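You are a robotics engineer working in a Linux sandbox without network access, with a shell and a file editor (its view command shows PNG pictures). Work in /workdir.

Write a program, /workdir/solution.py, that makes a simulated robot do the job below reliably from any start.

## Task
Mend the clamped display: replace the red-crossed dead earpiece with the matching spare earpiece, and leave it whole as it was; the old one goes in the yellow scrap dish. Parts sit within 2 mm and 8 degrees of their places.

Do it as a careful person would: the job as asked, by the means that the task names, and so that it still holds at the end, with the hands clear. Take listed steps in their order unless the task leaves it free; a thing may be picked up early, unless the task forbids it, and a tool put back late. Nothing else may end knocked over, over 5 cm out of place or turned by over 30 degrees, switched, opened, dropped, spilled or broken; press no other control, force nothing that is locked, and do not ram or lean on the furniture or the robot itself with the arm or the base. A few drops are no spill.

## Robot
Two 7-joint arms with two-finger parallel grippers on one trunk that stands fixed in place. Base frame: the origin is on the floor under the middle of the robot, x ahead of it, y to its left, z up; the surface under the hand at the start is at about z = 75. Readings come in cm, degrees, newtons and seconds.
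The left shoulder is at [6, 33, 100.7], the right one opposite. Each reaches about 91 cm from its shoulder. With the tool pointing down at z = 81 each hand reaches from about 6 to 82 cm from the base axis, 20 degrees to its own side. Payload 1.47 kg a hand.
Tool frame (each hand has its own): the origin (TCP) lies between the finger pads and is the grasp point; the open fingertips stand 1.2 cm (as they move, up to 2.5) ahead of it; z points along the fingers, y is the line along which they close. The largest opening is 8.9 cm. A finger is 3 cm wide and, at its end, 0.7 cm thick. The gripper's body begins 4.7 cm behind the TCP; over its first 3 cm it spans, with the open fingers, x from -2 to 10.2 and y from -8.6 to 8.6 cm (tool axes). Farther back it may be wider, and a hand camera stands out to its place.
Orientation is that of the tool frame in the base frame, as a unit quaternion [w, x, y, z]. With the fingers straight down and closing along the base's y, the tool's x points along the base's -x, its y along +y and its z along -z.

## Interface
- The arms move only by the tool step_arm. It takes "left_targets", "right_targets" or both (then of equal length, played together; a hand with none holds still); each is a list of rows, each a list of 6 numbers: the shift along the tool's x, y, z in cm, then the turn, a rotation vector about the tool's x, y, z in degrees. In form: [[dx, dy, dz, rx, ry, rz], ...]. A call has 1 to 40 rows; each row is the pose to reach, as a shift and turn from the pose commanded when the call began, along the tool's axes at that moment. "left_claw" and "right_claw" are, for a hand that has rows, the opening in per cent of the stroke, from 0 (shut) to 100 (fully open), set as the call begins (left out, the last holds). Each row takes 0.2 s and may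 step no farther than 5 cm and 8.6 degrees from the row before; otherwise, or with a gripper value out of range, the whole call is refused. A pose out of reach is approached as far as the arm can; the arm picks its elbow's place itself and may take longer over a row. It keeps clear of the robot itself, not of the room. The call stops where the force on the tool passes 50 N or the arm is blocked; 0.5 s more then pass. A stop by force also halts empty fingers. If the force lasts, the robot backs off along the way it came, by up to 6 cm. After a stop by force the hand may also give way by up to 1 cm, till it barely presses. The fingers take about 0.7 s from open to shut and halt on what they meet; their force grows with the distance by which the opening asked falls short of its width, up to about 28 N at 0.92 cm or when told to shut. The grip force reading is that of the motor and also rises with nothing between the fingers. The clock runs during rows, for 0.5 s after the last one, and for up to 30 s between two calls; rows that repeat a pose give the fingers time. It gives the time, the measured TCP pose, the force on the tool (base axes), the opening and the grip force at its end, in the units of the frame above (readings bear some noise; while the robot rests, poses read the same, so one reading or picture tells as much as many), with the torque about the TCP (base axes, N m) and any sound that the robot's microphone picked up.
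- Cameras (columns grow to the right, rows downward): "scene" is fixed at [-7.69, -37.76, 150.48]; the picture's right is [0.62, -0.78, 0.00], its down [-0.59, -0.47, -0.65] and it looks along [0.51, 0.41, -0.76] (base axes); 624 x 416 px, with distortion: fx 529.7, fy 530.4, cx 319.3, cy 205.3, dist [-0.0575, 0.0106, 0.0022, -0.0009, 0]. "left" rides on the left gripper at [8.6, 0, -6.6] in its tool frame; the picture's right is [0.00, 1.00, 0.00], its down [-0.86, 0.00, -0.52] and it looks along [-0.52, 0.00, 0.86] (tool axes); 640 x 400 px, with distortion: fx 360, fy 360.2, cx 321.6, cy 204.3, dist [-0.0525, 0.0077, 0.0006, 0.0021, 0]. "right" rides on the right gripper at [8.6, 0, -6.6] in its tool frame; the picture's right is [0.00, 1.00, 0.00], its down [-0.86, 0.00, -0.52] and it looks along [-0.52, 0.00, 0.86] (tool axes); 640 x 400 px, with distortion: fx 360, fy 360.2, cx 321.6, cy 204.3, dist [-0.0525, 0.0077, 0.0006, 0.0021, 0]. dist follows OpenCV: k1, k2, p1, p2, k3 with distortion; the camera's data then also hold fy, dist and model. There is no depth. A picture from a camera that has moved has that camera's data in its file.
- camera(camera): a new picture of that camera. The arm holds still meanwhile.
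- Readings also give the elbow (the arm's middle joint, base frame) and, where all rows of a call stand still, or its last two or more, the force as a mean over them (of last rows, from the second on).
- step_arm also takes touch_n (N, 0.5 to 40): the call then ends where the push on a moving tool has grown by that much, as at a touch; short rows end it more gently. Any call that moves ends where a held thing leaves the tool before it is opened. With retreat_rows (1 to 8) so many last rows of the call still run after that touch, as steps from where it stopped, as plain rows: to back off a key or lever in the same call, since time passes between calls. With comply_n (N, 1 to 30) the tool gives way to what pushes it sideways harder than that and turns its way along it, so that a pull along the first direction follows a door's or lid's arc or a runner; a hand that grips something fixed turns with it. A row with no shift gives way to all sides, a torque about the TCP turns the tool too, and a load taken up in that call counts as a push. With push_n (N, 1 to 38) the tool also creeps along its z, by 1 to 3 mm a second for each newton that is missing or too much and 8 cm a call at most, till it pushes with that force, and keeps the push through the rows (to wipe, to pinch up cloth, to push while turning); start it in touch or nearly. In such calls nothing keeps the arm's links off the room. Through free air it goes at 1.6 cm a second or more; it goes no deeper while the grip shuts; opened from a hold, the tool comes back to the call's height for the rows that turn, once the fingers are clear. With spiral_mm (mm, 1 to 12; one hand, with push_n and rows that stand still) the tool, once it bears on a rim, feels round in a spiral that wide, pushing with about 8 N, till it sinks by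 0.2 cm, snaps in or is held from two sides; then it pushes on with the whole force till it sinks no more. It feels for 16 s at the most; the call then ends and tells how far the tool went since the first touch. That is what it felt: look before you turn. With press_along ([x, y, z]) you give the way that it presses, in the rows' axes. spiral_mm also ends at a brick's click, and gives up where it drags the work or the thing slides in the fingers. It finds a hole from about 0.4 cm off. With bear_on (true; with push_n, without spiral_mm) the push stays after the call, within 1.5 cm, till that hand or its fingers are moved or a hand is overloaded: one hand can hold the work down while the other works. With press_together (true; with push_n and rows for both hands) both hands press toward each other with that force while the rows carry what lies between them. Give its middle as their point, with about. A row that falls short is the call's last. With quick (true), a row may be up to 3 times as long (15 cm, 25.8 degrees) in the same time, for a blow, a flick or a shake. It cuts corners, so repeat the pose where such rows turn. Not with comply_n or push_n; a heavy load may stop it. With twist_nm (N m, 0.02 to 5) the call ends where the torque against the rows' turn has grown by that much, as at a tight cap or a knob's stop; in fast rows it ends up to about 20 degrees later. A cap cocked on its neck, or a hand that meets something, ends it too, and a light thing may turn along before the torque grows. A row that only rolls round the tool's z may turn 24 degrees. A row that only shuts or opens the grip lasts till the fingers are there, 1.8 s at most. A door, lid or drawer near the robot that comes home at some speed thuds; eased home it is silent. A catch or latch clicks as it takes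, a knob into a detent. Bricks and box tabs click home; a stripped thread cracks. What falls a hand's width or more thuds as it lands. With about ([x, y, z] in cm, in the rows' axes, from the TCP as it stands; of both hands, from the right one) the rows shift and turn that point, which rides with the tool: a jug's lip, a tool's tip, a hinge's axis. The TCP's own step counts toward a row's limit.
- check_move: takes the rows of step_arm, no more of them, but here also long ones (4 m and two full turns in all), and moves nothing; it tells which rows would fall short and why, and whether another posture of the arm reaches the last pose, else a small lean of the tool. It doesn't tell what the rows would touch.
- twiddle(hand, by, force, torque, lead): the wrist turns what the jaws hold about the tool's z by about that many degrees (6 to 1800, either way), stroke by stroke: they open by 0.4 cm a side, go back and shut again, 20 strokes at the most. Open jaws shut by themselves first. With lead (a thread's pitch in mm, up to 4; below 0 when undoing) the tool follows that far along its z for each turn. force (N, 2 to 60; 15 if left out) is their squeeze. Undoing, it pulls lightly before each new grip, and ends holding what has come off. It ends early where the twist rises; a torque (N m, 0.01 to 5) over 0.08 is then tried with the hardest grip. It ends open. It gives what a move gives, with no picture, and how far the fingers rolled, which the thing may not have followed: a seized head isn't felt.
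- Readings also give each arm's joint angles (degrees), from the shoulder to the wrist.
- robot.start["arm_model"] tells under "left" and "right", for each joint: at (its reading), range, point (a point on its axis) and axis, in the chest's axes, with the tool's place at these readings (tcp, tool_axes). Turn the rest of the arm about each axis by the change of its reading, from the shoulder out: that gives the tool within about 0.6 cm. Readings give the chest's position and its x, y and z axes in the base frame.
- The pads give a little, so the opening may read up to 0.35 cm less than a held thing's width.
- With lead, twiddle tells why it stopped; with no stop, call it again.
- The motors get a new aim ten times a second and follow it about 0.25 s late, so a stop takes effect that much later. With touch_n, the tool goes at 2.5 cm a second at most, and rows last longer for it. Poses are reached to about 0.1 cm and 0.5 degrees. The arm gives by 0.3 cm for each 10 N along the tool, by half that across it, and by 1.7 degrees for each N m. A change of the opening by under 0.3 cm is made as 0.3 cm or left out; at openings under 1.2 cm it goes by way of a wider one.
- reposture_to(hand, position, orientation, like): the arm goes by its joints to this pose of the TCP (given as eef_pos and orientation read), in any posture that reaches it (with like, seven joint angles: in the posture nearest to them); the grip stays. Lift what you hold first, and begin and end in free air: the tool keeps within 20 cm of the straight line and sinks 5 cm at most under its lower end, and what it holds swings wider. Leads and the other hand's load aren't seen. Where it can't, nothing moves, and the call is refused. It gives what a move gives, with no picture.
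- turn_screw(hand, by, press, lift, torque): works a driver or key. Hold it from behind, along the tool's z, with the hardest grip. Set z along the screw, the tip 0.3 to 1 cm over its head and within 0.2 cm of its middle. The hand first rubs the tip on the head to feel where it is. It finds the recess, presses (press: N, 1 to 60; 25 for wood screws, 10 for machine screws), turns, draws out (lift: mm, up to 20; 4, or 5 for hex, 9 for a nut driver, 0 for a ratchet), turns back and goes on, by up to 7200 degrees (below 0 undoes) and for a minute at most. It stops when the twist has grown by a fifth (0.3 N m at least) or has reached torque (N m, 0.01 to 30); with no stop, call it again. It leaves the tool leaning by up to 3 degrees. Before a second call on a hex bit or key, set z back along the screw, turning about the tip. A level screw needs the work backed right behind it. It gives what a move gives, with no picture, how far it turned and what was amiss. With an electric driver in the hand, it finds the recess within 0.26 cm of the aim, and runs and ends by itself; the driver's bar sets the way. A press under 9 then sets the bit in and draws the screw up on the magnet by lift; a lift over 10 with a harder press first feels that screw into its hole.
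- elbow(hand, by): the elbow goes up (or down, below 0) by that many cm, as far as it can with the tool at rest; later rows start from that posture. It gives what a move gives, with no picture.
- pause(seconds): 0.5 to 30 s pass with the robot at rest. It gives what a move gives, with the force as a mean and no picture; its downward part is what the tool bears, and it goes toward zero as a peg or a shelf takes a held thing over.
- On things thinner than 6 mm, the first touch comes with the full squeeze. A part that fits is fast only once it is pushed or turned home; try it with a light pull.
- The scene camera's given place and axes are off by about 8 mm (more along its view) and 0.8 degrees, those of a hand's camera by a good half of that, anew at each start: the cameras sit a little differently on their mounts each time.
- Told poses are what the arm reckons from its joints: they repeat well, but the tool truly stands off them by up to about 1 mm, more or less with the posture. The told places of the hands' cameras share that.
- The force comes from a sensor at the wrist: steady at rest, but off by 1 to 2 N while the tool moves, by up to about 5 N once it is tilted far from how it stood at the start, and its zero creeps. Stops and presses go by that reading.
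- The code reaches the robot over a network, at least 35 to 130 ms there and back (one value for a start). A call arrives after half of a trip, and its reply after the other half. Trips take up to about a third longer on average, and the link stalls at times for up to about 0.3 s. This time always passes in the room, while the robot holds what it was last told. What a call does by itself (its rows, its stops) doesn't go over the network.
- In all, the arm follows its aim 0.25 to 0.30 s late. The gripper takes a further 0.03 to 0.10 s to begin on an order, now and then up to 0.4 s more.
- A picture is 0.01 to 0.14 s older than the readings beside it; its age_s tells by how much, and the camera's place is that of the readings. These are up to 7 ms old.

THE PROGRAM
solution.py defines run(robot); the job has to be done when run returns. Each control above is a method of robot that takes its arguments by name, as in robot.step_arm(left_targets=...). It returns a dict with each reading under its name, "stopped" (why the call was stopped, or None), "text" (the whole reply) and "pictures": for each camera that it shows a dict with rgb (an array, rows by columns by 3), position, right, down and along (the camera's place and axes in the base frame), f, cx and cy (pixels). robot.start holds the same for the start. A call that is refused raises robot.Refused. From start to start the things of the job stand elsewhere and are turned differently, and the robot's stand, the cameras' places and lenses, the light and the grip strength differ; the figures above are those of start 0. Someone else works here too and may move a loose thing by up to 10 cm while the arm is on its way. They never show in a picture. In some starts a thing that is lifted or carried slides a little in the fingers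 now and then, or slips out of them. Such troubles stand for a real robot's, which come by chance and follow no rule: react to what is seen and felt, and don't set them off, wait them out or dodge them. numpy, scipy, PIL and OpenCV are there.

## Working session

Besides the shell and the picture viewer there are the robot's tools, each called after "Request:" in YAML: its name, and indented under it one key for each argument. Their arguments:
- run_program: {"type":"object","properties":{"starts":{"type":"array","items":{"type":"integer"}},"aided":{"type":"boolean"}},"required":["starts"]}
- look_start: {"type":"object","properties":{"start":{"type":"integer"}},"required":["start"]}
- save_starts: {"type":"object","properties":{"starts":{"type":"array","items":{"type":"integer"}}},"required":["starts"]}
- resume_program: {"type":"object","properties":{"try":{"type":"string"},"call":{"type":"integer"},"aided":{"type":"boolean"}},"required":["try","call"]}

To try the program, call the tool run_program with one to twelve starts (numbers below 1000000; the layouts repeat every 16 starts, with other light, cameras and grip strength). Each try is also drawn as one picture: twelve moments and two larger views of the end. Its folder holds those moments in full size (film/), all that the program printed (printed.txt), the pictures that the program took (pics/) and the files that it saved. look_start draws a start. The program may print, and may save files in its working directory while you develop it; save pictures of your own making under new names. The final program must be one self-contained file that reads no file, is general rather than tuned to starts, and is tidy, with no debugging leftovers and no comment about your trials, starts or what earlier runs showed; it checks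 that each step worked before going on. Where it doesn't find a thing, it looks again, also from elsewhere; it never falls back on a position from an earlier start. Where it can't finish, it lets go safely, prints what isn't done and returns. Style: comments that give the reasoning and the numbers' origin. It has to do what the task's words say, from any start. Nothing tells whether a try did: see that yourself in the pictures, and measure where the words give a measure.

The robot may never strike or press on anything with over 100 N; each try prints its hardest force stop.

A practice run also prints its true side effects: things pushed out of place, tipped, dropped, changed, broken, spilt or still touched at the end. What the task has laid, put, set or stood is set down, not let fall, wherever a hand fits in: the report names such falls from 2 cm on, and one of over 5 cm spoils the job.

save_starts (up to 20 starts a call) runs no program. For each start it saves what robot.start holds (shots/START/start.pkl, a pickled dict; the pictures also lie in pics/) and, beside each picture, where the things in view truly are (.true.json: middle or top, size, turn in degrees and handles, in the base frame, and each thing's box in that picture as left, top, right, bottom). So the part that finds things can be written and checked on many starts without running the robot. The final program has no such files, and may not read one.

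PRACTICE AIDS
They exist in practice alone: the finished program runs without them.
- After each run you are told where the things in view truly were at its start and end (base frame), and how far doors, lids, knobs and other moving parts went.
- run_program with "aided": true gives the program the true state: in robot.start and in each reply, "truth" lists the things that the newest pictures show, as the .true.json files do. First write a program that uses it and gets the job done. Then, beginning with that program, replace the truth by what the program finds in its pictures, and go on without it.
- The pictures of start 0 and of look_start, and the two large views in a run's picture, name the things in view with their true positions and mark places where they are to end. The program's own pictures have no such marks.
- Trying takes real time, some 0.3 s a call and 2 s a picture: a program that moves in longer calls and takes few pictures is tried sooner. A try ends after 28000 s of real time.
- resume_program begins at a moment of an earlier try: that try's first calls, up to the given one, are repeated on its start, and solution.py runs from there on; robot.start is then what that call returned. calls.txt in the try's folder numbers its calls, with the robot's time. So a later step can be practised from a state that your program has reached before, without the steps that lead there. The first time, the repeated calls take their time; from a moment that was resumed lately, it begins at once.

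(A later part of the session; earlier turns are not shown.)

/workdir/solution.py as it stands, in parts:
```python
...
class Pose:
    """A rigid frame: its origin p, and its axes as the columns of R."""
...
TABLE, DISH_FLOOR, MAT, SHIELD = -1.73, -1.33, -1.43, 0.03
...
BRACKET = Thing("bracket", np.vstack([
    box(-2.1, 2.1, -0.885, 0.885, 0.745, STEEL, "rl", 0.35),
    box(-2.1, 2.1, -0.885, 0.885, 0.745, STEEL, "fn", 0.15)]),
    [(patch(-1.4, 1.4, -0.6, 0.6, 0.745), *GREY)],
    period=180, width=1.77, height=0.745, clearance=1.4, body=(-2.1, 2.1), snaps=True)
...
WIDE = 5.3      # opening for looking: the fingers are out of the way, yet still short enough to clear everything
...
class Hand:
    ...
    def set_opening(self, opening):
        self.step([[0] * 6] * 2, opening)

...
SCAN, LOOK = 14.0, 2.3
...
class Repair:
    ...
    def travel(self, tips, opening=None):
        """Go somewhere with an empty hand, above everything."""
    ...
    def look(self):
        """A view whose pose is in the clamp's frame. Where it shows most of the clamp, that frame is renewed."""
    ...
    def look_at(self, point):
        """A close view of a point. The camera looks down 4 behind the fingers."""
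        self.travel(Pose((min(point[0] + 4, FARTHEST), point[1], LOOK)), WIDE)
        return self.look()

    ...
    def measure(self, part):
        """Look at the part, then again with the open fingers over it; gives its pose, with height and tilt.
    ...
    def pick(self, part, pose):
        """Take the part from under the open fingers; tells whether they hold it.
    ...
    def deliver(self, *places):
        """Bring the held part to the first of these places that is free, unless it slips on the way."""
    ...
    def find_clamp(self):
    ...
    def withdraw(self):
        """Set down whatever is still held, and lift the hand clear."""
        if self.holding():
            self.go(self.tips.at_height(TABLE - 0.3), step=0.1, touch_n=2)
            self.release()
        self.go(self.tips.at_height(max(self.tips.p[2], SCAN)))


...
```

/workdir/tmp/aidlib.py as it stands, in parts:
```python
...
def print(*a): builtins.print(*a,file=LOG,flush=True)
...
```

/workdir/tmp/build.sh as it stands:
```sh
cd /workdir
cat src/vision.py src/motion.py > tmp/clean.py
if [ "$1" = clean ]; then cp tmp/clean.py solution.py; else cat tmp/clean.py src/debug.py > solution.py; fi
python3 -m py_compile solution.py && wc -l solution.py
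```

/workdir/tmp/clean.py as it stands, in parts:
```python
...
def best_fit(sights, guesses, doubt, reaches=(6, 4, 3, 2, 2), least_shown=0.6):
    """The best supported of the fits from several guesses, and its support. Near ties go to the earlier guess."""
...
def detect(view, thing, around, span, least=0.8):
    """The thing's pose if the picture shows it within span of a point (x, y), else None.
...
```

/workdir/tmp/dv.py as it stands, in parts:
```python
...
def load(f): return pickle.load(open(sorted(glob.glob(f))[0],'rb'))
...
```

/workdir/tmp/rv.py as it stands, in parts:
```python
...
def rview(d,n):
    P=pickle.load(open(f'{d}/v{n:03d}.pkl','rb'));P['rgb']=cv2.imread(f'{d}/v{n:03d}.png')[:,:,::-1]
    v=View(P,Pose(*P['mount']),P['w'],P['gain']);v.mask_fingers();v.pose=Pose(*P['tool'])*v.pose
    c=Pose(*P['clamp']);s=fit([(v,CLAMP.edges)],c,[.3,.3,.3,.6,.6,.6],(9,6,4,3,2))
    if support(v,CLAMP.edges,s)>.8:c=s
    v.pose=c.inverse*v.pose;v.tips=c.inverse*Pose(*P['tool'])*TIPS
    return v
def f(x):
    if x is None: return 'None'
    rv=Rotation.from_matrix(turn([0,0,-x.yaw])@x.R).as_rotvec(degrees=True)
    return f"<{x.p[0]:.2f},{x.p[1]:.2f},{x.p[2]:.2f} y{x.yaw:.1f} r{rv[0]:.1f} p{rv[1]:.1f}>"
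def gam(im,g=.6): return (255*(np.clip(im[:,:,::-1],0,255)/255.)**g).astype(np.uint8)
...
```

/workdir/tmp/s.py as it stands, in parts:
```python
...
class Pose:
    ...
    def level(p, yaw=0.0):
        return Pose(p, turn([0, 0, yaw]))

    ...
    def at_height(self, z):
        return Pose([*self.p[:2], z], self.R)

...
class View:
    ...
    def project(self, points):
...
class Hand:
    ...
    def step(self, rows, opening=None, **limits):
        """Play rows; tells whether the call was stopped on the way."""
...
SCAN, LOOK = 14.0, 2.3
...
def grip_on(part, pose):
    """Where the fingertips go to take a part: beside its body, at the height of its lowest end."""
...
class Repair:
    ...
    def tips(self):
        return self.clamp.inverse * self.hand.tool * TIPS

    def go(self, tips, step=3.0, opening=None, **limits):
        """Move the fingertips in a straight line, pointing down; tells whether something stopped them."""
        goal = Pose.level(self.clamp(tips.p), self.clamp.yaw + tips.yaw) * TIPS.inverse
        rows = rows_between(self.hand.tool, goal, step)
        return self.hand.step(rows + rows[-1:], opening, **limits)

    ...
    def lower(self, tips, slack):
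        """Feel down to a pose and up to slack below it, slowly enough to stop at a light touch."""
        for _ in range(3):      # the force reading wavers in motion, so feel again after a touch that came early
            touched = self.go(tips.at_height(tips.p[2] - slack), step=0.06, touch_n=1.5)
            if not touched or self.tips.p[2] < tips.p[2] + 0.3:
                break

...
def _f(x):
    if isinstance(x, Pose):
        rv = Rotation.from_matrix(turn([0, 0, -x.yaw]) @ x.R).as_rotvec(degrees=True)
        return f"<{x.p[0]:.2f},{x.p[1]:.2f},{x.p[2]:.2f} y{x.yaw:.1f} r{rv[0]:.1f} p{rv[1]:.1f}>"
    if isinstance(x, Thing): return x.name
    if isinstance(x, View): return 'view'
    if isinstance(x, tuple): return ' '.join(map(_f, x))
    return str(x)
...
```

View /workdir/tmp/o.png

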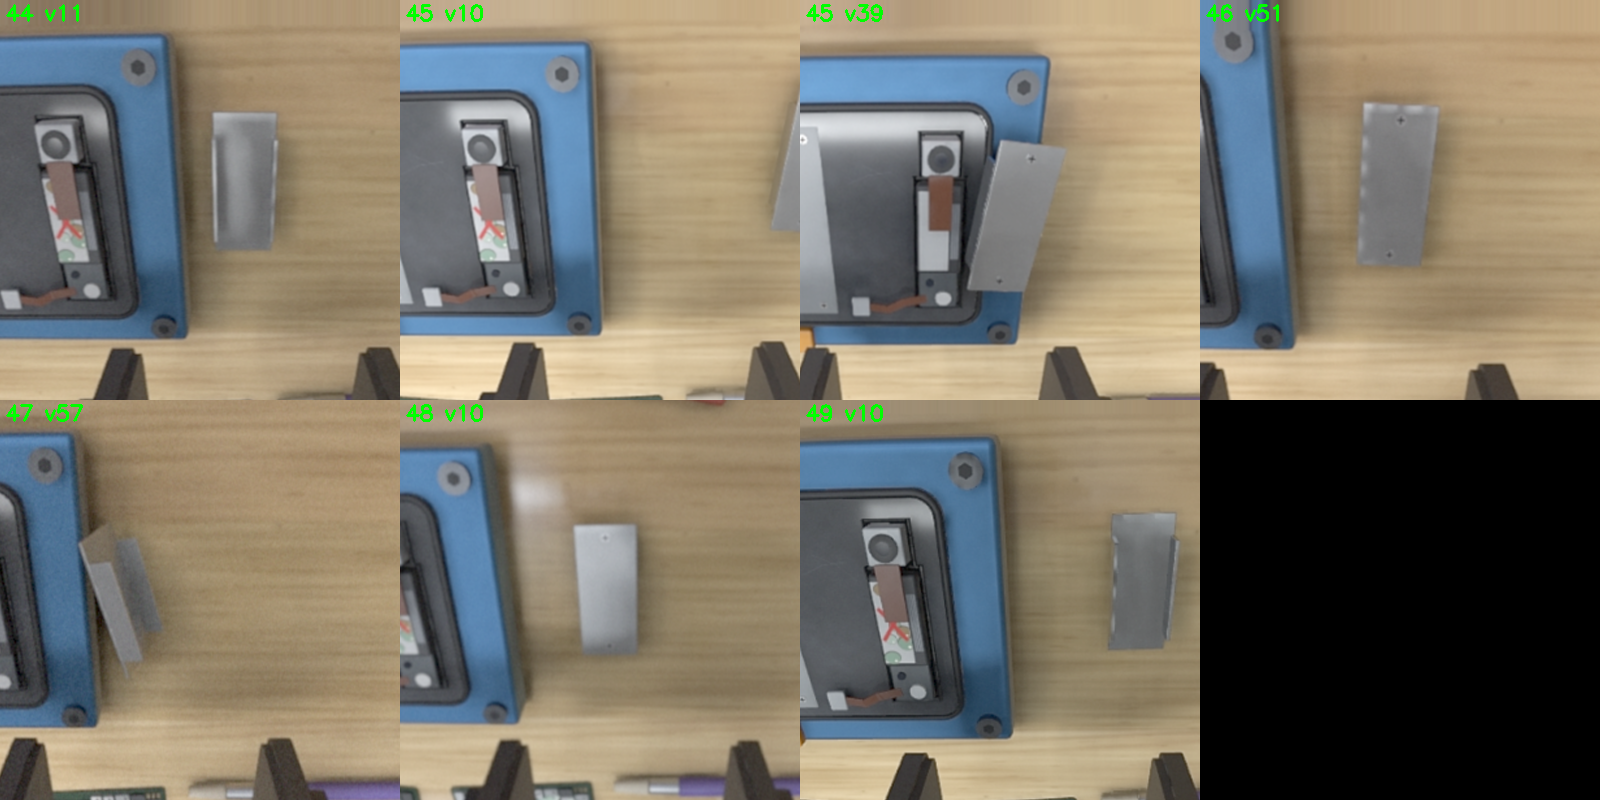

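```bash
cd /workdir; bash tmp/build.sh; cat >> solution.py <<'EOF'

def run(robot):
    job = Repair(robot); job.find_clamp()
    job.pick(BRACKET, job.measure(BRACKET)); job.deliver(Pose((0.6, -9.5, SHIELD)))
    job.look_at((0.6, -9.5)); job.look_at((0.6, -6.5)); job.look_at((3.0, -6.5))
    job.travel(Pose((0.6, -9.5, 1.45)), 2.57); job.look()
    job.travel(Pose((1.6, -6.5, SCAN)), WIDE); job.look()
EOF
```

```text
850 solution.py
```

Request:
run_program:
  starts: [33,36,40,43,47]

```text
start 33: the program ran to its end; ended at 48 s after 38 calls; force stops 0; side effects: none; picture: runs/020_start33/film.png
truly, at the start (base frame, cm): matching spare earpiece middle [31.9, -1.2, 76.2], turned -85.0 degrees; earpiece bracket middle [43.2, -3.0, 77.1], turned -90.0 degrees; red-crossed dead earpiece middle [44.4, -4.0, 76.9], turned -90.0 degrees; yellow scrap dish top [34.1, -29.4, 75.4], turned -79.0 degrees; curing button middle [57.0, -29.0, 81.3], slid to -0.0 (shut 0.0, open 0.2); glue pot lid middle [53.8, -15.3, 76.6], turned -90.0 degrees; test button middle [54.5, 17.5, 77.3], slid to -0.0 (shut 0.0, open 0.2); curing drawer middle [60.4, -25.5, 76.5], slid to 0.0 (shut 0.0, open 15.0); curing box middle [63.5, -25.5, 78.1], turned -90.0 degrees; yellow scrap dish middle [34.1, -29.4, 75.8], turned -79.0 degrees; cleaner lid middle [63.3, -8.5, 86.7], turned to -0.0 degrees (shut 0.0, open 105.0); glue brush middle [52.0, 8.8, 75.4], turned -90.0 degrees; cleaner start button middle [57.6, -13.5, 78.3], slid to -0.0 (shut 0.0, open 0.2); ultraviolet glue pot middle [53.8, -15.3, 75.9], turned -90.0 degrees; broad spare earpiece middle [31.2, 4.4, 76.2], turned -85.0 degrees; charging pad middle [59.5, 8.2, 75.5], turned -90.0 degrees
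truly, at the end (base frame, cm): selfie camera middle [42.4, -3.0, 77.0], turned -90.0 degrees; earpiece bracket middle [43.8, -12.5, 77.1], turned -90.0 degrees; red-crossed dead earpiece middle [44.4, -4.0, 76.9], turned -90.0 degrees; glue pot lid middle [53.8, -15.3, 76.6], turned -90.0 degrees; cleaner lid middle [63.3, -8.5, 86.7], turned to -0.0 degrees (shut 0.0, open 105.0); logic board middle [53.5, -8.5, 75.1], turned -95.0 degrees; cleaner start button middle [57.6, -13.5, 78.3], slid to -0.0 (shut 0.0, open 0.2); ultraviolet glue pot middle [53.8, -15.3, 75.9], turned -90.0 degrees; logic board middle [53.5, -1.0, 75.1], turned -86.0 degrees; red spares mat middle [31.9, -3.1, 75.5], turned -85.0 degrees; ultrasonic cleaner middle [63.5, -8.5, 80.7], turned -90.0 degrees; curing button middle [57.0, -29.0, 81.3], slid to -0.0 (shut 0.0, open 0.2); broad spare earpiece middle [31.2, 4.4, 76.2], turned -85.0 degrees; glue brush middle [52.0, 8.8, 75.4], turned -90.0 degrees; curing drawer middle [60.4, -25.5, 76.5], slid to 0.0 (shut 0.0, open 15.0); yellow scrap dish middle [34.1, -29.4, 75.8], turned -79.0 degrees
truly, parts that move: curing button slides from 0 (shut) to 2 (open) mm: -0 at the start, -0 to -0 on the way, -0 at the end; test button slides from 0 (shut) to 2 (open) mm: -0 at the start, -0 to -0 on the way, -0 at the end; curing drawer slides from 0 (shut) to 150 (open) mm: 0 at the start, 0 to 0 on the way, 0 at the end; cleaner lid turns from 0 (shut) to 105 (open) degrees: -0 at the start, -0 to -0 on the way, -0 at the end; cleaner start button slides from 0 (shut) to 2 (open) mm: -0 at the start, -0 to -0 on the way, -0 at the end; heat dial turns from 0 (shut) to 180 (open) degrees: 0 at the start, 0 to 0 on the way, 0 at the end

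start 36: the program ran to its end; ended at 45 s after 38 calls; force stops 0; side effects: none; picture: runs/020_start36/film.png
truly, at the start (base frame, cm): matching spare earpiece middle [32.7, -1.1, 76.2], turned -86.0 degrees; earpiece bracket middle [43.2, -3.0, 77.1], turned -90.0 degrees; red-crossed dead earpiece middle [44.4, -4.0, 76.9], turned -90.0 degrees; yellow scrap dish top [33.3, -26.5, 75.4], turned -111.0 degrees; test button middle [54.5, 17.5, 77.3], slid to -0.0 (shut 0.0, open 0.2); glue brush middle [52.0, 8.8, 75.4], turned -90.0 degrees; broad spare earpiece middle [32.2, 4.5, 76.2], turned -86.0 degrees; speaker tester middle [57.5, 20.5, 76.3], turned -90.0 degrees; charging pad middle [59.5, 8.2, 75.5], turned -90.0 degrees; logic board middle [53.5, -1.0, 75.1], turned -86.0 degrees; cleaner lid middle [63.3, -8.5, 86.7], turned to -0.0 degrees (shut 0.0, open 105.0); yellow scrap dish middle [33.3, -26.5, 75.8], turned -111.0 degrees; heat dial middle [55.3, 31.4, 77.9], turned to 0.0 degrees (shut 0.0, open 180.0); red spares mat middle [32.7, -3.0, 75.5], turned -86.0 degrees; curing button middle [57.0, -29.0, 81.3], slid to -0.0 (shut 0.0, open 0.2); narrow spare earpiece middle [33.1, -6.2, 76.2], turned -86.0 degrees
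truly, at the end (base frame, cm): matching spare earpiece middle [32.7, -1.1, 76.2], turned -86.0 degrees; selfie camera middle [42.4, -3.0, 77.0], turned -90.0 degrees; earpiece bracket middle [43.8, -12.5, 77.1], turned -90.0 degrees; red-crossed dead earpiece middle [44.4, -4.0, 76.9], turned -90.0 degrees; yellow scrap dish top [33.3, -26.5, 75.4], turned -111.0 degrees; glue pot lid middle [53.8, -15.3, 76.6], turned -90.0 degrees; cleaner lid middle [63.3, -8.5, 86.7], turned to -0.0 degrees (shut 0.0, open 105.0); logic board middle [53.5, -8.5, 75.1], turned -95.0 degrees; cleaner start button middle [57.6, -13.5, 78.3], slid to -0.0 (shut 0.0, open 0.2); ultraviolet glue pot middle [53.8, -15.3, 75.9], turned -90.0 degrees; narrow spare earpiece middle [33.1, -6.2, 76.2], turned -86.0 degrees; logic board middle [53.5, -1.0, 75.1], turned -86.0 degrees; red spares mat middle [32.7, -3.0, 75.5], turned -86.0 degrees; ultrasonic cleaner middle [63.5, -8.5, 80.7], turned -90.0 degrees; broad spare earpiece middle [32.2, 4.5, 76.2], turned -86.0 degrees; curing button middle [57.0, -29.0, 81.3], slid to -0.0 (shut 0.0, open 0.2)
truly, parts that move: test button slides from 0 (shut) to 2 (open) mm: -0 at the start, -0 to -0 on the way, -0 at the end; cleaner lid turns from 0 (shut) to 105 (open) degrees: -0 at the start, -0 to -0 on the way, -0 at the end; heat dial turns from 0 (shut) to 180 (open) degrees: 0 at the start, 0 to 0 on the way, 0 at the end; curing button slides from 0 (shut) to 2 (open) mm: -0 at the start, -0 to -0 on the way, -0 at the end; heating plate switch turns from -9 (shut) to 9 (open) degrees: -9 at the start, -9 to -9 on the way, -9 at the end; cleaner start button slides from 0 (shut) to 2 (open) mm: -0 at the start, -0 to -0 on the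 way, -0 at the end; curing drawer slides from 0 (shut) to 150 (open) mm: 0 at the start, 0 to 0 on the way, 0 at the end

start 40: the program ran to its end; ended at 45 s after 38 calls; force stops 0; side effects: none; picture: runs/020_start40/film.png
truly, at the start (base frame, cm): matching spare earpiece middle [42.2, -5.1, 76.2], turned -91.0 degrees; earpiece bracket middle [53.2, -3.0, 77.1], turned -90.0 degrees; red-crossed dead earpiece middle [54.4, -4.0, 76.9], turned -90.0 degrees; yellow scrap dish top [55.0, -22.8, 75.4], turned -90.0 degrees; broad spare earpiece middle [42.2, 0.5, 76.2], turned -91.0 degrees; test button middle [64.5, 17.5, 77.3], slid to -0.0 (shut 0.0, open 0.2); glue brush middle [62.0, 8.8, 75.4], turned -90.0 degrees; red spares mat middle [42.1, -7.0, 75.5], turned -91.0 degrees; narrow spare earpiece middle [42.2, -10.2, 76.2], turned -91.0 degrees; yellow scrap dish middle [55.0, -22.8, 75.8], turned -90.0 degrees; speaker tester middle [67.5, 20.5, 76.3], turned -90.0 degrees; logic board middle [63.5, -1.0, 75.1], turned -86.0 degrees; charging pad middle [69.5, 8.2, 75.5], turned -90.0 degrees; heat dial middle [65.3, 31.4, 77.9], turned to 0.0 degrees (shut 0.0, open 180.0); curing button middle [67.0, -29.0, 81.3], slid to -0.0 (shut 0.0, open 0.2); cleaner lid middle [73.3, -8.5, 86.7], turned to -0.0 degrees (shut 0.0, open 105.0)
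truly, at the end (base frame, cm): matching spare earpiece middle [42.2, -5.1, 76.2], turned -91.0 degrees; selfie camera middle [52.4, -3.0, 77.0], turned -90.0 degrees; earpiece bracket middle [53.8, -12.4, 77.1], turned -90.0 degrees; red-crossed dead earpiece middle [54.4, -4.0, 76.9], turned -90.0 degrees; yellow scrap dish top [55.0, -22.8, 75.4], turned -90.0 degrees; glue pot lid middle [63.8, -15.3, 76.6], turned -90.0 degrees; cleaner lid middle [73.3, -8.5, 86.7], turned to -0.0 degrees (shut 0.0, open 105.0); logic board middle [63.5, -8.5, 75.1], turned -95.0 degrees; cleaner start button middle [67.6, -13.5, 78.3], slid to -0.0 (shut 0.0, open 0.2); ultraviolet glue pot middle [63.8, -15.3, 75.9], turned -90.0 degrees; narrow spare earpiece middle [42.2, -10.2, 76.2], turned -91.0 degrees; logic board middle [63.5, -1.0, 75.1], turned -86.0 degrees; red spares mat middle [42.1, -7.0, 75.5], turned -91.0 degrees; yellow scrap dish middle [55.0, -22.8, 75.8], turned -90.0 degrees; ultrasonic cleaner middle [73.5, -8.5, 80.7], turned -90.0 degrees; broad spare earpiece middle [42.2, 0.5, 76.2], turned -91.0 degrees
truly, parts that move: test button slides from 0 (shut) to 2 (open) mm: -0 at the start, -0 to -0 on the way, -0 at the end; heat dial turns from 0 (shut) to 180 (open) degrees: 0 at the start, 0 to 0 on the way, 0 at the end; curing button slides from 0 (shut) to 2 (open) mm: -0 at the start, -0 to -0 on the way, -0 at the end; cleaner lid turns from 0 (shut) to 105 (open) degrees: -0 at the start, -0 to -0 on the way, -0 at the end; cleaner start button slides from 0 (shut) to 2 (open) mm: -0 at the start, -0 to -0 on the way, -0 at the end; curing drawer slides from 0 (shut) to 150 (open) mm: 0 at the start, 0 to 0 on the way, 0 at the end

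start 43: the program ran to its end; ended at 48 s after 38 calls; force stops 0; side effects: none; picture: runs/020_start43/film.png
truly, at the start (base frame, cm): matching spare earpiece middle [52.2, -2.9, 76.2], turned -92.0 degrees; earpiece bracket middle [63.2, -3.0, 77.1], turned -90.0 degrees; red-crossed dead earpiece middle [64.4, -4.0, 76.9], turned -90.0 degrees; yellow scrap dish top [54.2, -21.7, 75.4], turned -76.0 degrees; broad spare earpiece middle [52.3, 2.8, 76.2], turned -92.0 degrees; red spares mat middle [52.0, -4.7, 75.5], turned -92.0 degrees; narrow spare earpiece middle [52.1, -8.0, 76.2], turned -92.0 degrees; yellow scrap dish middle [54.2, -21.7, 75.8], turned -76.0 degrees; glue brush middle [72.0, 8.8, 75.4], turned -90.0 degrees; test button middle [74.5, 17.5, 77.3], slid to -0.0 (shut 0.0, open 0.2); logic board middle [73.5, -1.0, 75.1], turned -86.0 degrees; speaker tester middle [77.5, 20.5, 76.3], turned -90.0 degrees; heat dial middle [75.3, 31.4, 77.9], turned to 0.0 degrees (shut 0.0, open 180.0); charging pad middle [79.5, 8.2, 75.5], turned -90.0 degrees; logic board middle [73.5, -8.5, 75.1], turned -95.0 degrees
truly, at the end (base frame, cm): matching spare earpiece middle [52.2, -2.9, 76.2], turned -92.0 degrees; selfie camera middle [62.4, -3.0, 77.0], turned -90.0 degrees; earpiece bracket middle [63.7, -12.5, 77.1], turned -90.0 degrees; red-crossed dead earpiece middle [64.4, -4.0, 76.9], turned -90.0 degrees; yellow scrap dish top [54.2, -21.7, 75.4], turned -76.0 degrees; glue pot lid middle [73.8, -15.3, 76.6], turned -90.0 degrees; cleaner lid middle [83.3, -8.5, 86.7], turned to -0.0 degrees (shut 0.0, open 105.0); logic board middle [73.5, -8.5, 75.1], turned -95.0 degrees; cleaner start button middle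 [77.6, -13.5, 78.3], slid to -0.0 (shut 0.0, open 0.2); ultraviolet glue pot middle [73.8, -15.3, 75.9], turned -90.0 degrees; narrow spare earpiece middle [52.1, -8.0, 76.2], turned -92.0 degrees; logic board middle [73.5, -1.0, 75.1], turned -86.0 degrees; red spares mat middle [52.0, -4.7, 75.5], turned -92.0 degrees; ultrasonic cleaner middle [83.5, -8.5, 80.7], turned -90.0 degrees; yellow scrap dish middle [54.2, -21.7, 75.8], turned -76.0 degrees; broad spare earpiece middle [52.3, 2.8, 76.2], turned -92.0 degrees
truly, parts that move: test button slides from 0 (shut) to 2 (open) mm: -0 at the start, -0 to -0 on the way, -0 at the end; heat dial turns from 0 (shut) to 180 (open) degrees: 0 at the start, 0 to 0 on the way, 0 at the end; cleaner start button slides from 0 (shut) to 2 (open) mm: -0 at the start, -0 to -0 on the way, -0 at the end; curing button slides from 0 (shut) to 2 (open) mm: -0 at the start, -0 to -0 on the way, -0 at the end; cleaner lid turns from 0 (shut) to 105 (open) degrees: -0 at the start, -0 to -0 on the way, -0 at the end; curing drawer slides from 0 (shut) to 150 (open) mm: 0 at the start, 0 to 0 on the way, 0 at the end

start 47: the program ran to its end; ended at 49 s after 38 calls; force stops 0; side effects: none; picture: runs/020_start47/film.png
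truly, at the start (base frame, cm): matching spare earpiece middle [37.0, -4.9, 76.2], turned -88.0 degrees; earpiece bracket middle [48.2, -3.0, 77.1], turned -90.0 degrees; red-crossed dead earpiece middle [49.4, -4.0, 76.9], turned -90.0 degrees; yellow scrap dish top [39.1, -28.8, 75.4], turned -97.0 degrees; yellow scrap dish middle [39.1, -28.8, 75.8], turned -97.0 degrees; curing button middle [62.0, -29.0, 81.3], slid to -0.0 (shut 0.0, open 0.2); broad spare earpiece middle [36.6, 0.8, 76.2], turned -88.0 degrees; narrow spare earpiece middle [37.2, -10.0, 76.2], turned -88.0 degrees; glue pot lid middle [58.8, -15.3, 76.6], turned -90.0 degrees; red spares mat middle [36.9, -6.7, 75.5], turned -88.0 degrees; ultraviolet glue pot middle [58.8, -15.3, 75.9], turned -90.0 degrees; cleaner start button middle [62.6, -13.5, 78.3], slid to -0.0 (shut 0.0, open 0.2); cleaner lid middle [68.3, -8.5, 86.7], turned to -0.0 degrees (shut 0.0, open 105.0); curing drawer middle [65.4, -25.5, 76.5], slid to 0.0 (shut 0.0, open 15.0); glue brush middle [57.0, 8.8, 75.4], turned -90.0 degrees; curing box middle [68.5, -25.5, 78.1], turned -90.0 degrees
truly, at the end (base frame, cm): matching spare earpiece middle [37.0, -4.9, 76.2], turned -88.0 degrees; selfie camera middle [47.4, -3.0, 77.0], turned -90.0 degrees; earpiece bracket middle [48.8, -12.5, 77.1], turned -90.0 degrees; red-crossed dead earpiece middle [49.4, -4.0, 76.9], turned -90.0 degrees; yellow scrap dish top [39.1, -28.8, 75.4], turned -97.0 degrees; glue pot lid middle [58.8, -15.3, 76.6], turned -90.0 degrees; cleaner lid middle [68.3, -8.5, 86.7], turned to -0.0 degrees (shut 0.0, open 105.0); logic board middle [58.5, -8.5, 75.1], turned -95.0 degrees; cleaner start button middle [62.6, -13.5, 78.3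], slid to -0.0 (shut 0.0, open 0.2); ultraviolet glue pot middle [58.8, -15.3, 75.9], turned -90.0 degrees; narrow spare earpiece middle [37.2, -10.0, 76.2], turned -88.0 degrees; logic board middle [58.5, -1.0, 75.1], turned -86.0 degrees; red spares mat middle [36.9, -6.7, 75.5], turned -88.0 degrees; ultrasonic cleaner middle [68.5, -8.5, 80.7], turned -90.0 degrees; broad spare earpiece middle [36.6, 0.8, 76.2], turned -88.0 degrees; curing button middle [62.0, -29.0, 81.3], slid to -0.0 (shut 0.0, open 0.2)
truly, parts that move: curing button slides from 0 (shut) to 2 (open) mm: -0 at the start, -0 to -0 on the way, -0 at the end; cleaner start button slides from 0 (shut) to 2 (open) mm: -0 at the start, -0 to -0 on the way, -0 at the end; cleaner lid turns from 0 (shut) to 105 (open) degrees: -0 at the start, -0 to -0 on the way, -0 at the end; curing drawer slides from 0 (shut) to 150 (open) mm: 0 at the start, 0 to 0 on the way, 0 at the end; test button slides from 0 (shut) to 2 (open) mm: -0 at the start, -0 to -0 on the way, -0 at the end
```

```bash
cd /workdir; python3 - <<'EOF'
import sys,glob; sys.path.insert(0,'/workdir/tmp')
from rv import *
rows=[]
for d in sorted(glob.glob('runs/020*')):
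    N=len(glob.glob(d+'/v*.png')); r=[]
    for n in range(N-4,N+1):
        v=rview(d,n); uv=v.project(np.array([[.6,-9.5,.5]]))[0]
        im=gam(cv2.imread(f'{d}/v{n:03d}.png')[:,:,::-1],.8); sc=1.2 if n<N else 2.4
        im=cv2.resize(im,None,fx=sc,fy=sc,interpolation=cv2.INTER_CUBIC)
        r.append(cv2.getRectSubPix(im,(300,280),tuple(map(float,uv*sc))))
    rows.append(np.hstack(r))
cv2.imwrite('tmp/o.png',np.vstack(rows))
EOF
```

```text
(no output)
```

View /workdir/tmp/o.png

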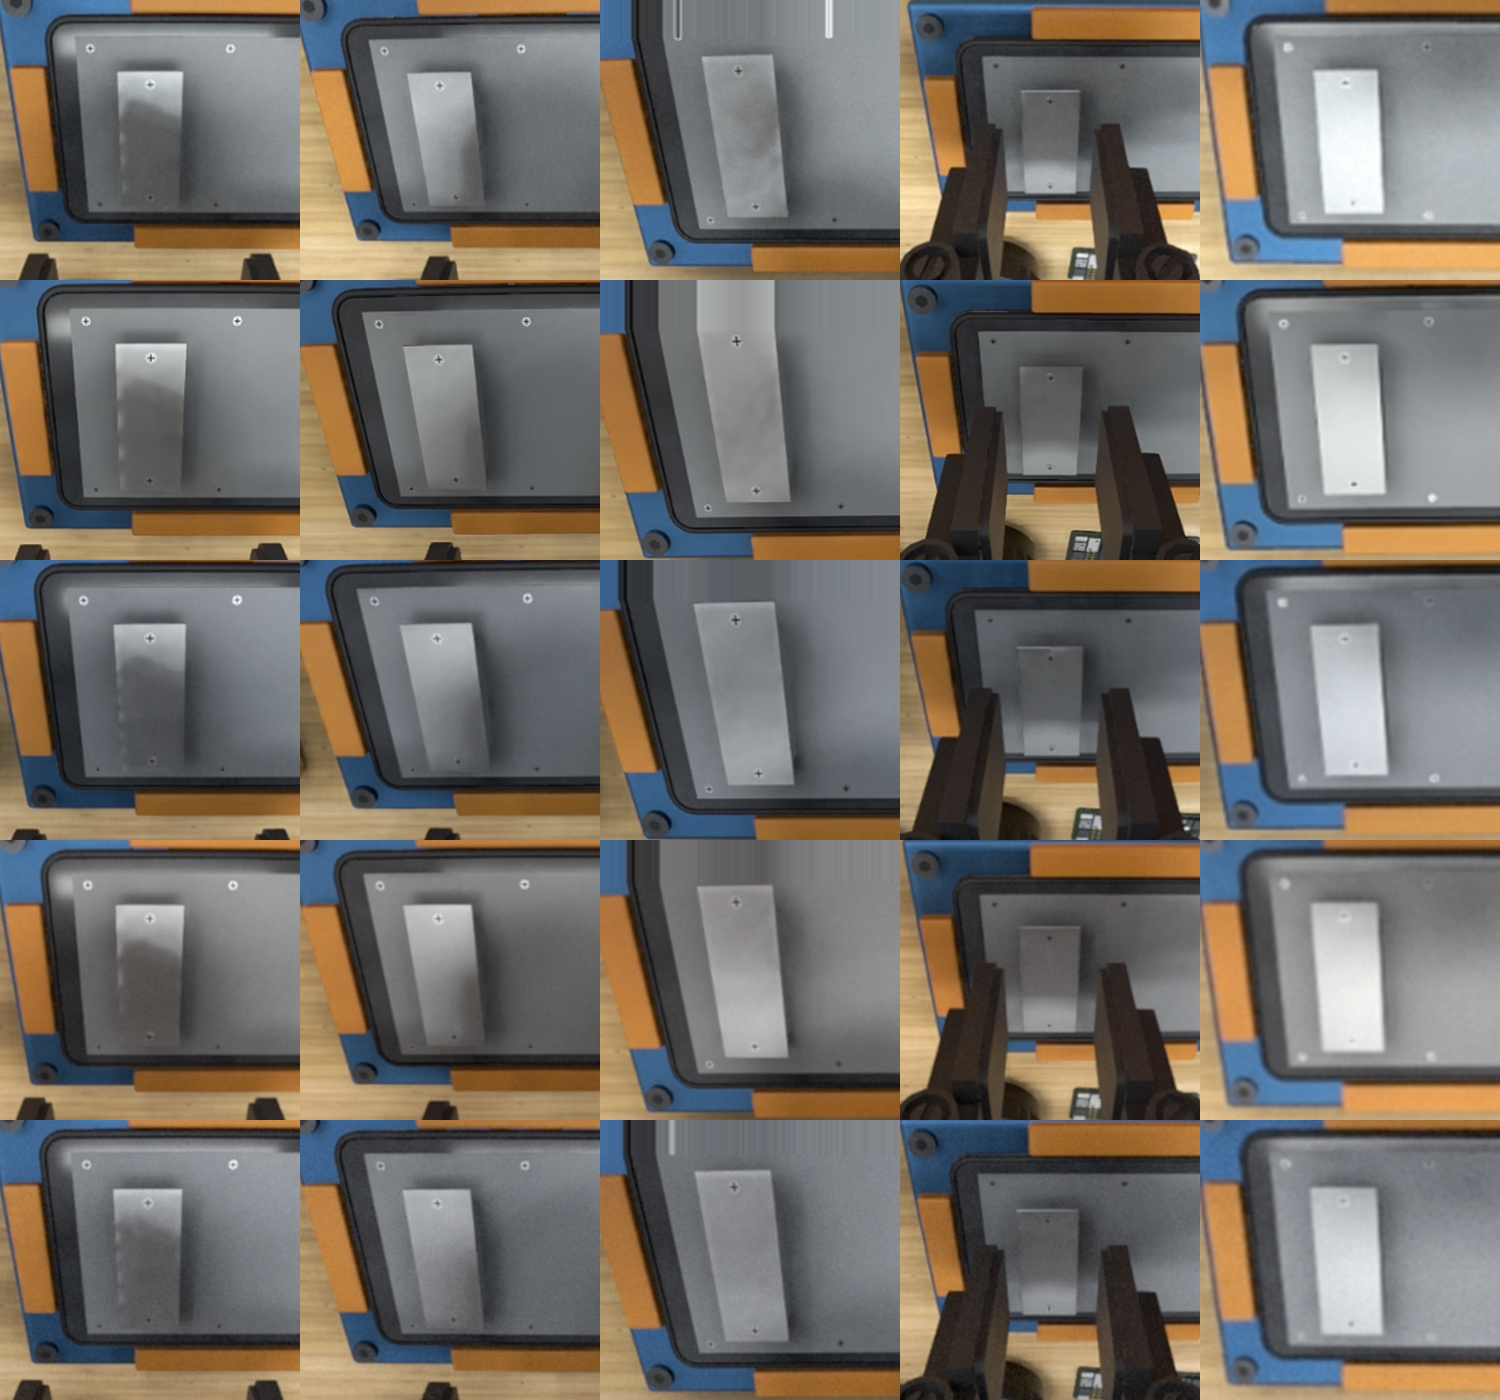

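```bash
cd /workdir; python3 - <<'EOF'
import sys,glob; sys.path.insert(0,'/workdir/tmp')
from rv import *
import clean
for d in sorted(glob.glob('runs/020*')):
    N=len(glob.glob(d+'/v*.png')); V=[rview(d,n) for n in range(N-4,N+1)]
    g=Pose((.6,-9.5,.03))
    print(d[-2:],[round(best_fit([(v,BRACKET.edges)],[g],[.5,.5,.4,2,2,10],least_shown=.3)[1],2) for v in V],[f(detect(v,BRACKET,(.6,-9.5),6 if i<4 else 15)) for i,v in enumerate(V) if i in(0,1,4)])
    for k in (0,1,2):
        p,s=best_fit([(V[k],BRACKET.edges),(V[3],BRACKET.edges)],[g],[.5,.5,.5,6,6,5],(9,6,4,3,2,2),.4); print('      ',f(p),round(s,2),end='')
    print()
EOF
```

```text
33 [np.float64(0.83), np.float64(0.96), np.float64(1.0), np.float64(0.98), np.float64(0.96)] ['<0.78,-9.50,0.01 y-0.0 r0.2 p-6.9>', '<0.70,-9.39,0.19 y1.7 r4.4 p-4.7>', '<0.56,-9.34,0.87 y1.2 r4.2 p-6.9>']
       <0.68,-9.50,-0.04 y-0.0 r-0.5 p-1.3> 0.62       <0.67,-9.48,-0.03 y0.5 r1.5 p-0.9> 0.94       <0.64,-9.47,-0.00 y0.6 r2.3 p-0.7> 0.94
36 [np.float64(0.88), np.float64(0.94), np.float64(1.0), np.float64(1.0), np.float64(1.0)] ['None', '<0.66,-9.39,0.20 y1.8 r4.9 p-5.7>', '<0.69,-9.52,-0.31 y0.4 r1.3 p-1.4>']
       <0.60,-9.49,0.01 y0.2 r0.4 p0.0> 0.69       <0.59,-9.47,0.01 y0.4 r1.9 p0.2> 0.96       <0.57,-9.46,0.04 y0.3 r2.6 p0.4> 0.98
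40 [np.float64(0.83), np.float64(0.96), np.float64(1.0), np.float64(0.85), np.float64(1.0)] ['<0.75,-9.45,0.00 y0.4 r1.1 p-7.0>', '<0.65,-9.37,0.17 y1.8 r4.1 p-4.3>', '<0.71,-9.50,-0.31 y0.5 r1.1 p-1.0>']
       <0.62,-9.46,-0.01 y0.4 r0.8 p-0.5> 0.6       <0.61,-9.45,-0.00 y0.5 r2.0 p-0.4> 0.79       <0.60,-9.44,0.00 y0.5 r2.5 p-0.1> 0.88
43 [np.float64(0.73), np.float64(0.96), np.float64(1.0), np.float64(0.94), np.float64(1.0)] ['None', '<0.58,-9.53,-0.08 y0.1 r1.0 p-1.0>', '<0.59,-9.53,-0.21 y-0.1 r1.1 p-1.3>']
       <0.58,-9.51,-0.05 y-0.3 r0.0 p-1.1> 0.62       <0.55,-9.50,-0.01 y0.1 r1.4 p-0.7> 0.92       <0.53,-9.49,0.00 y0.1 r2.2 p-0.6> 0.96
47 [np.float64(0.85), np.float64(0.96), np.float64(1.0), np.float64(0.83), np.float64(0.9)] ['<0.78,-9.55,-0.03 y-0.2 r0.1 p-6.3>', '<0.70,-9.46,0.13 y1.2 r3.7 p-4.4>', '<0.62,-9.42,0.71 y0.4 r4.0 p-8.4>']
       <0.68,-9.55,-0.02 y-0.2 r0.1 p-1.2> 0.65       <0.67,-9.53,-0.02 y0.2 r1.5 p-1.1> 0.75       <0.65,-9.52,-0.00 y0.1 r2.4 p-0.7> 0.83
```

```bash
cd /workdir; grep -n camera runs/019_start51/calls.txt | sed -n 10,16p; grep -B1 -A14 "INJECT" runs/019_start51/log.txt | cut -c1-140; cat > tmp/resume.py <<'EOF'
"resume.py RUN PIC body.py -> solution.py that restores the state at that picture; prints the call number"
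import sys,pickle,re,subprocess,numpy as np
d,n,body=sys.argv[1],int(sys.argv[2]),open(sys.argv[3]).read()
subprocess.run('bash tmp/build.sh',shell=True,stdout=subprocess.DEVNULL)
P=pickle.load(open(f'runs/{d}/v{n:03d}.pkl','rb'))
L=lambda t:f'Pose({t[0].tolist()},{t[1].tolist()})'
open('solution.py','a').write(f'''

def run(robot):
    job = Repair(robot); job.hand.mount = {L(P['mount'])}; job.clamp = {L(P['clamp'])}; job.hand.gain = np.array({np.array(P['gain']).tolist()})
    job.hand.set_opening(WIDE)
    body(job)
    job.withdraw()

'''+body)
print([l for l in open(f'runs/{d}/calls.txt') if 'camera' in l][n-1])
EOF
```

```text
34:34 47.5 s camera
36:36 49.4 s camera
38:38 50.9 s camera
41:41 53.9 s camera
52:52 67.3 s camera
54:54 68.7 s camera
57:57 71.6 s camera
      63.0 n3 <-1.37,-1.58,0.46 y0.1 r0.1 p-0.1> F [-0.3, 0.1, -0.1] w 0.93  
    INJECT left the tool <-1.37,-1.58,0.46 y0.1 r0.1 p-0.1>
      64.1 n3 <-0.39,-2.71,0.62 y0.1 r0.3 p-0.1> F [-1.2, 0.3, 3.0] w 1.44  
      65.1 n2 <-0.36,-2.73,0.62 y0.1 r0.3 p-0.1> F [-0.3, -0.1, 2.1] w 1.71  
      66.1 n2 <-0.48,-2.72,2.14 y0.1 r-0.1 p0.1> F [0.1, -0.1, -0.5] w 1.71  
      67.2 n3 <3.51,-2.74,2.29 y0.1 r0.2 p-0.2> F [-0.2, 0.1, -0.3] w 5.31  
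    pic 14
    clamp <43.22,-3.02,76.71 y-0.2 r-0.2 p0.1> 0.94
    detect selfie camera <1.16,-1.87,0.10 y-1.0 r0.1 p1.2> [1.   1.   0.64 0.62]
  < find selfie camera = view <1.16,-1.87,0.10 y-1.0 r0.1 p1.2>
      68.7 n2 <2.77,-1.76,2.38 y-0.2 r0.1 p-0.1> F [0.6, 0.0, -0.8] w 5.31  
    pic 15
    clamp <43.24,-3.01,76.77 y-0.3 r-0.1 p0.2> 0.96
    detect selfie camera <1.25,-1.85,0.01 y-1.1 r-0.1 p-0.7> [1.   1.   0.74 0.72]
  < find selfie camera = view <1.25,-1.85,0.01 y-1.1 r-0.1 p-0.7>
      70.4 n3 <-1.34,-1.88,2.26 y-0.9 r0.0 p-0.2> F [0.1, -0.2, -0.4] w 1.71  
```

```bash
cd /workdir; cat > tmp/b1.py <<'EOF'
def body(job):
    part = PART; job.places[part] = Pose.level(*WHERE)
    pose = job.measure(part); grip = grip_on(part, pose); h = job.hand
    def rd(tag): print(tag, _f(job.tips), h.readings['right_force'], h.readings['right_ft_torque'])
    job.go(grip.at_height(job.tips.p[2])); rd('free'); h.step([[0]*6]*3); rd('free')
    job.go(grip.at_height(grip.p[2] + 0.5), step=0.3, touch_n=4); rd('a')
    job.lower(grip, 0.3); rd('low')
    h.step([[0]*6]*3); rd('still')
    job.go(job.tips.at_height(job.tips.p[2]-0.12)); rd('down'); h.step([[0]*6]*3); rd('still')
    top = pose * Pose((part.grip_x, 0, part.height))
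    job.travel(top.at_height(LOOK)); job.go(top.at_height(top.p[2] + 0.6), opening=0); rd('over')
    job.lower(top, 0.4); rd('top')
    h.step([[0, SHIFT*(i+1)/8, 0, 0, 0, 0] for i in range(8)], push_n=3); rd('drag')
    job.go(job.tips.at_height(LOOK + 0.5))
    print(_f(pose), '->', _f(job.measure(part)))
EOF
(echo "PART=CAMERA; WHERE=((1.2,-1.85,0),0); SHIFT=-1.6"; cat tmp/b1.py) > tmp/b.py; python3 tmp/resume.py 019_start51 14 tmp/b.py
```

```text
52 67.3 s camera
```

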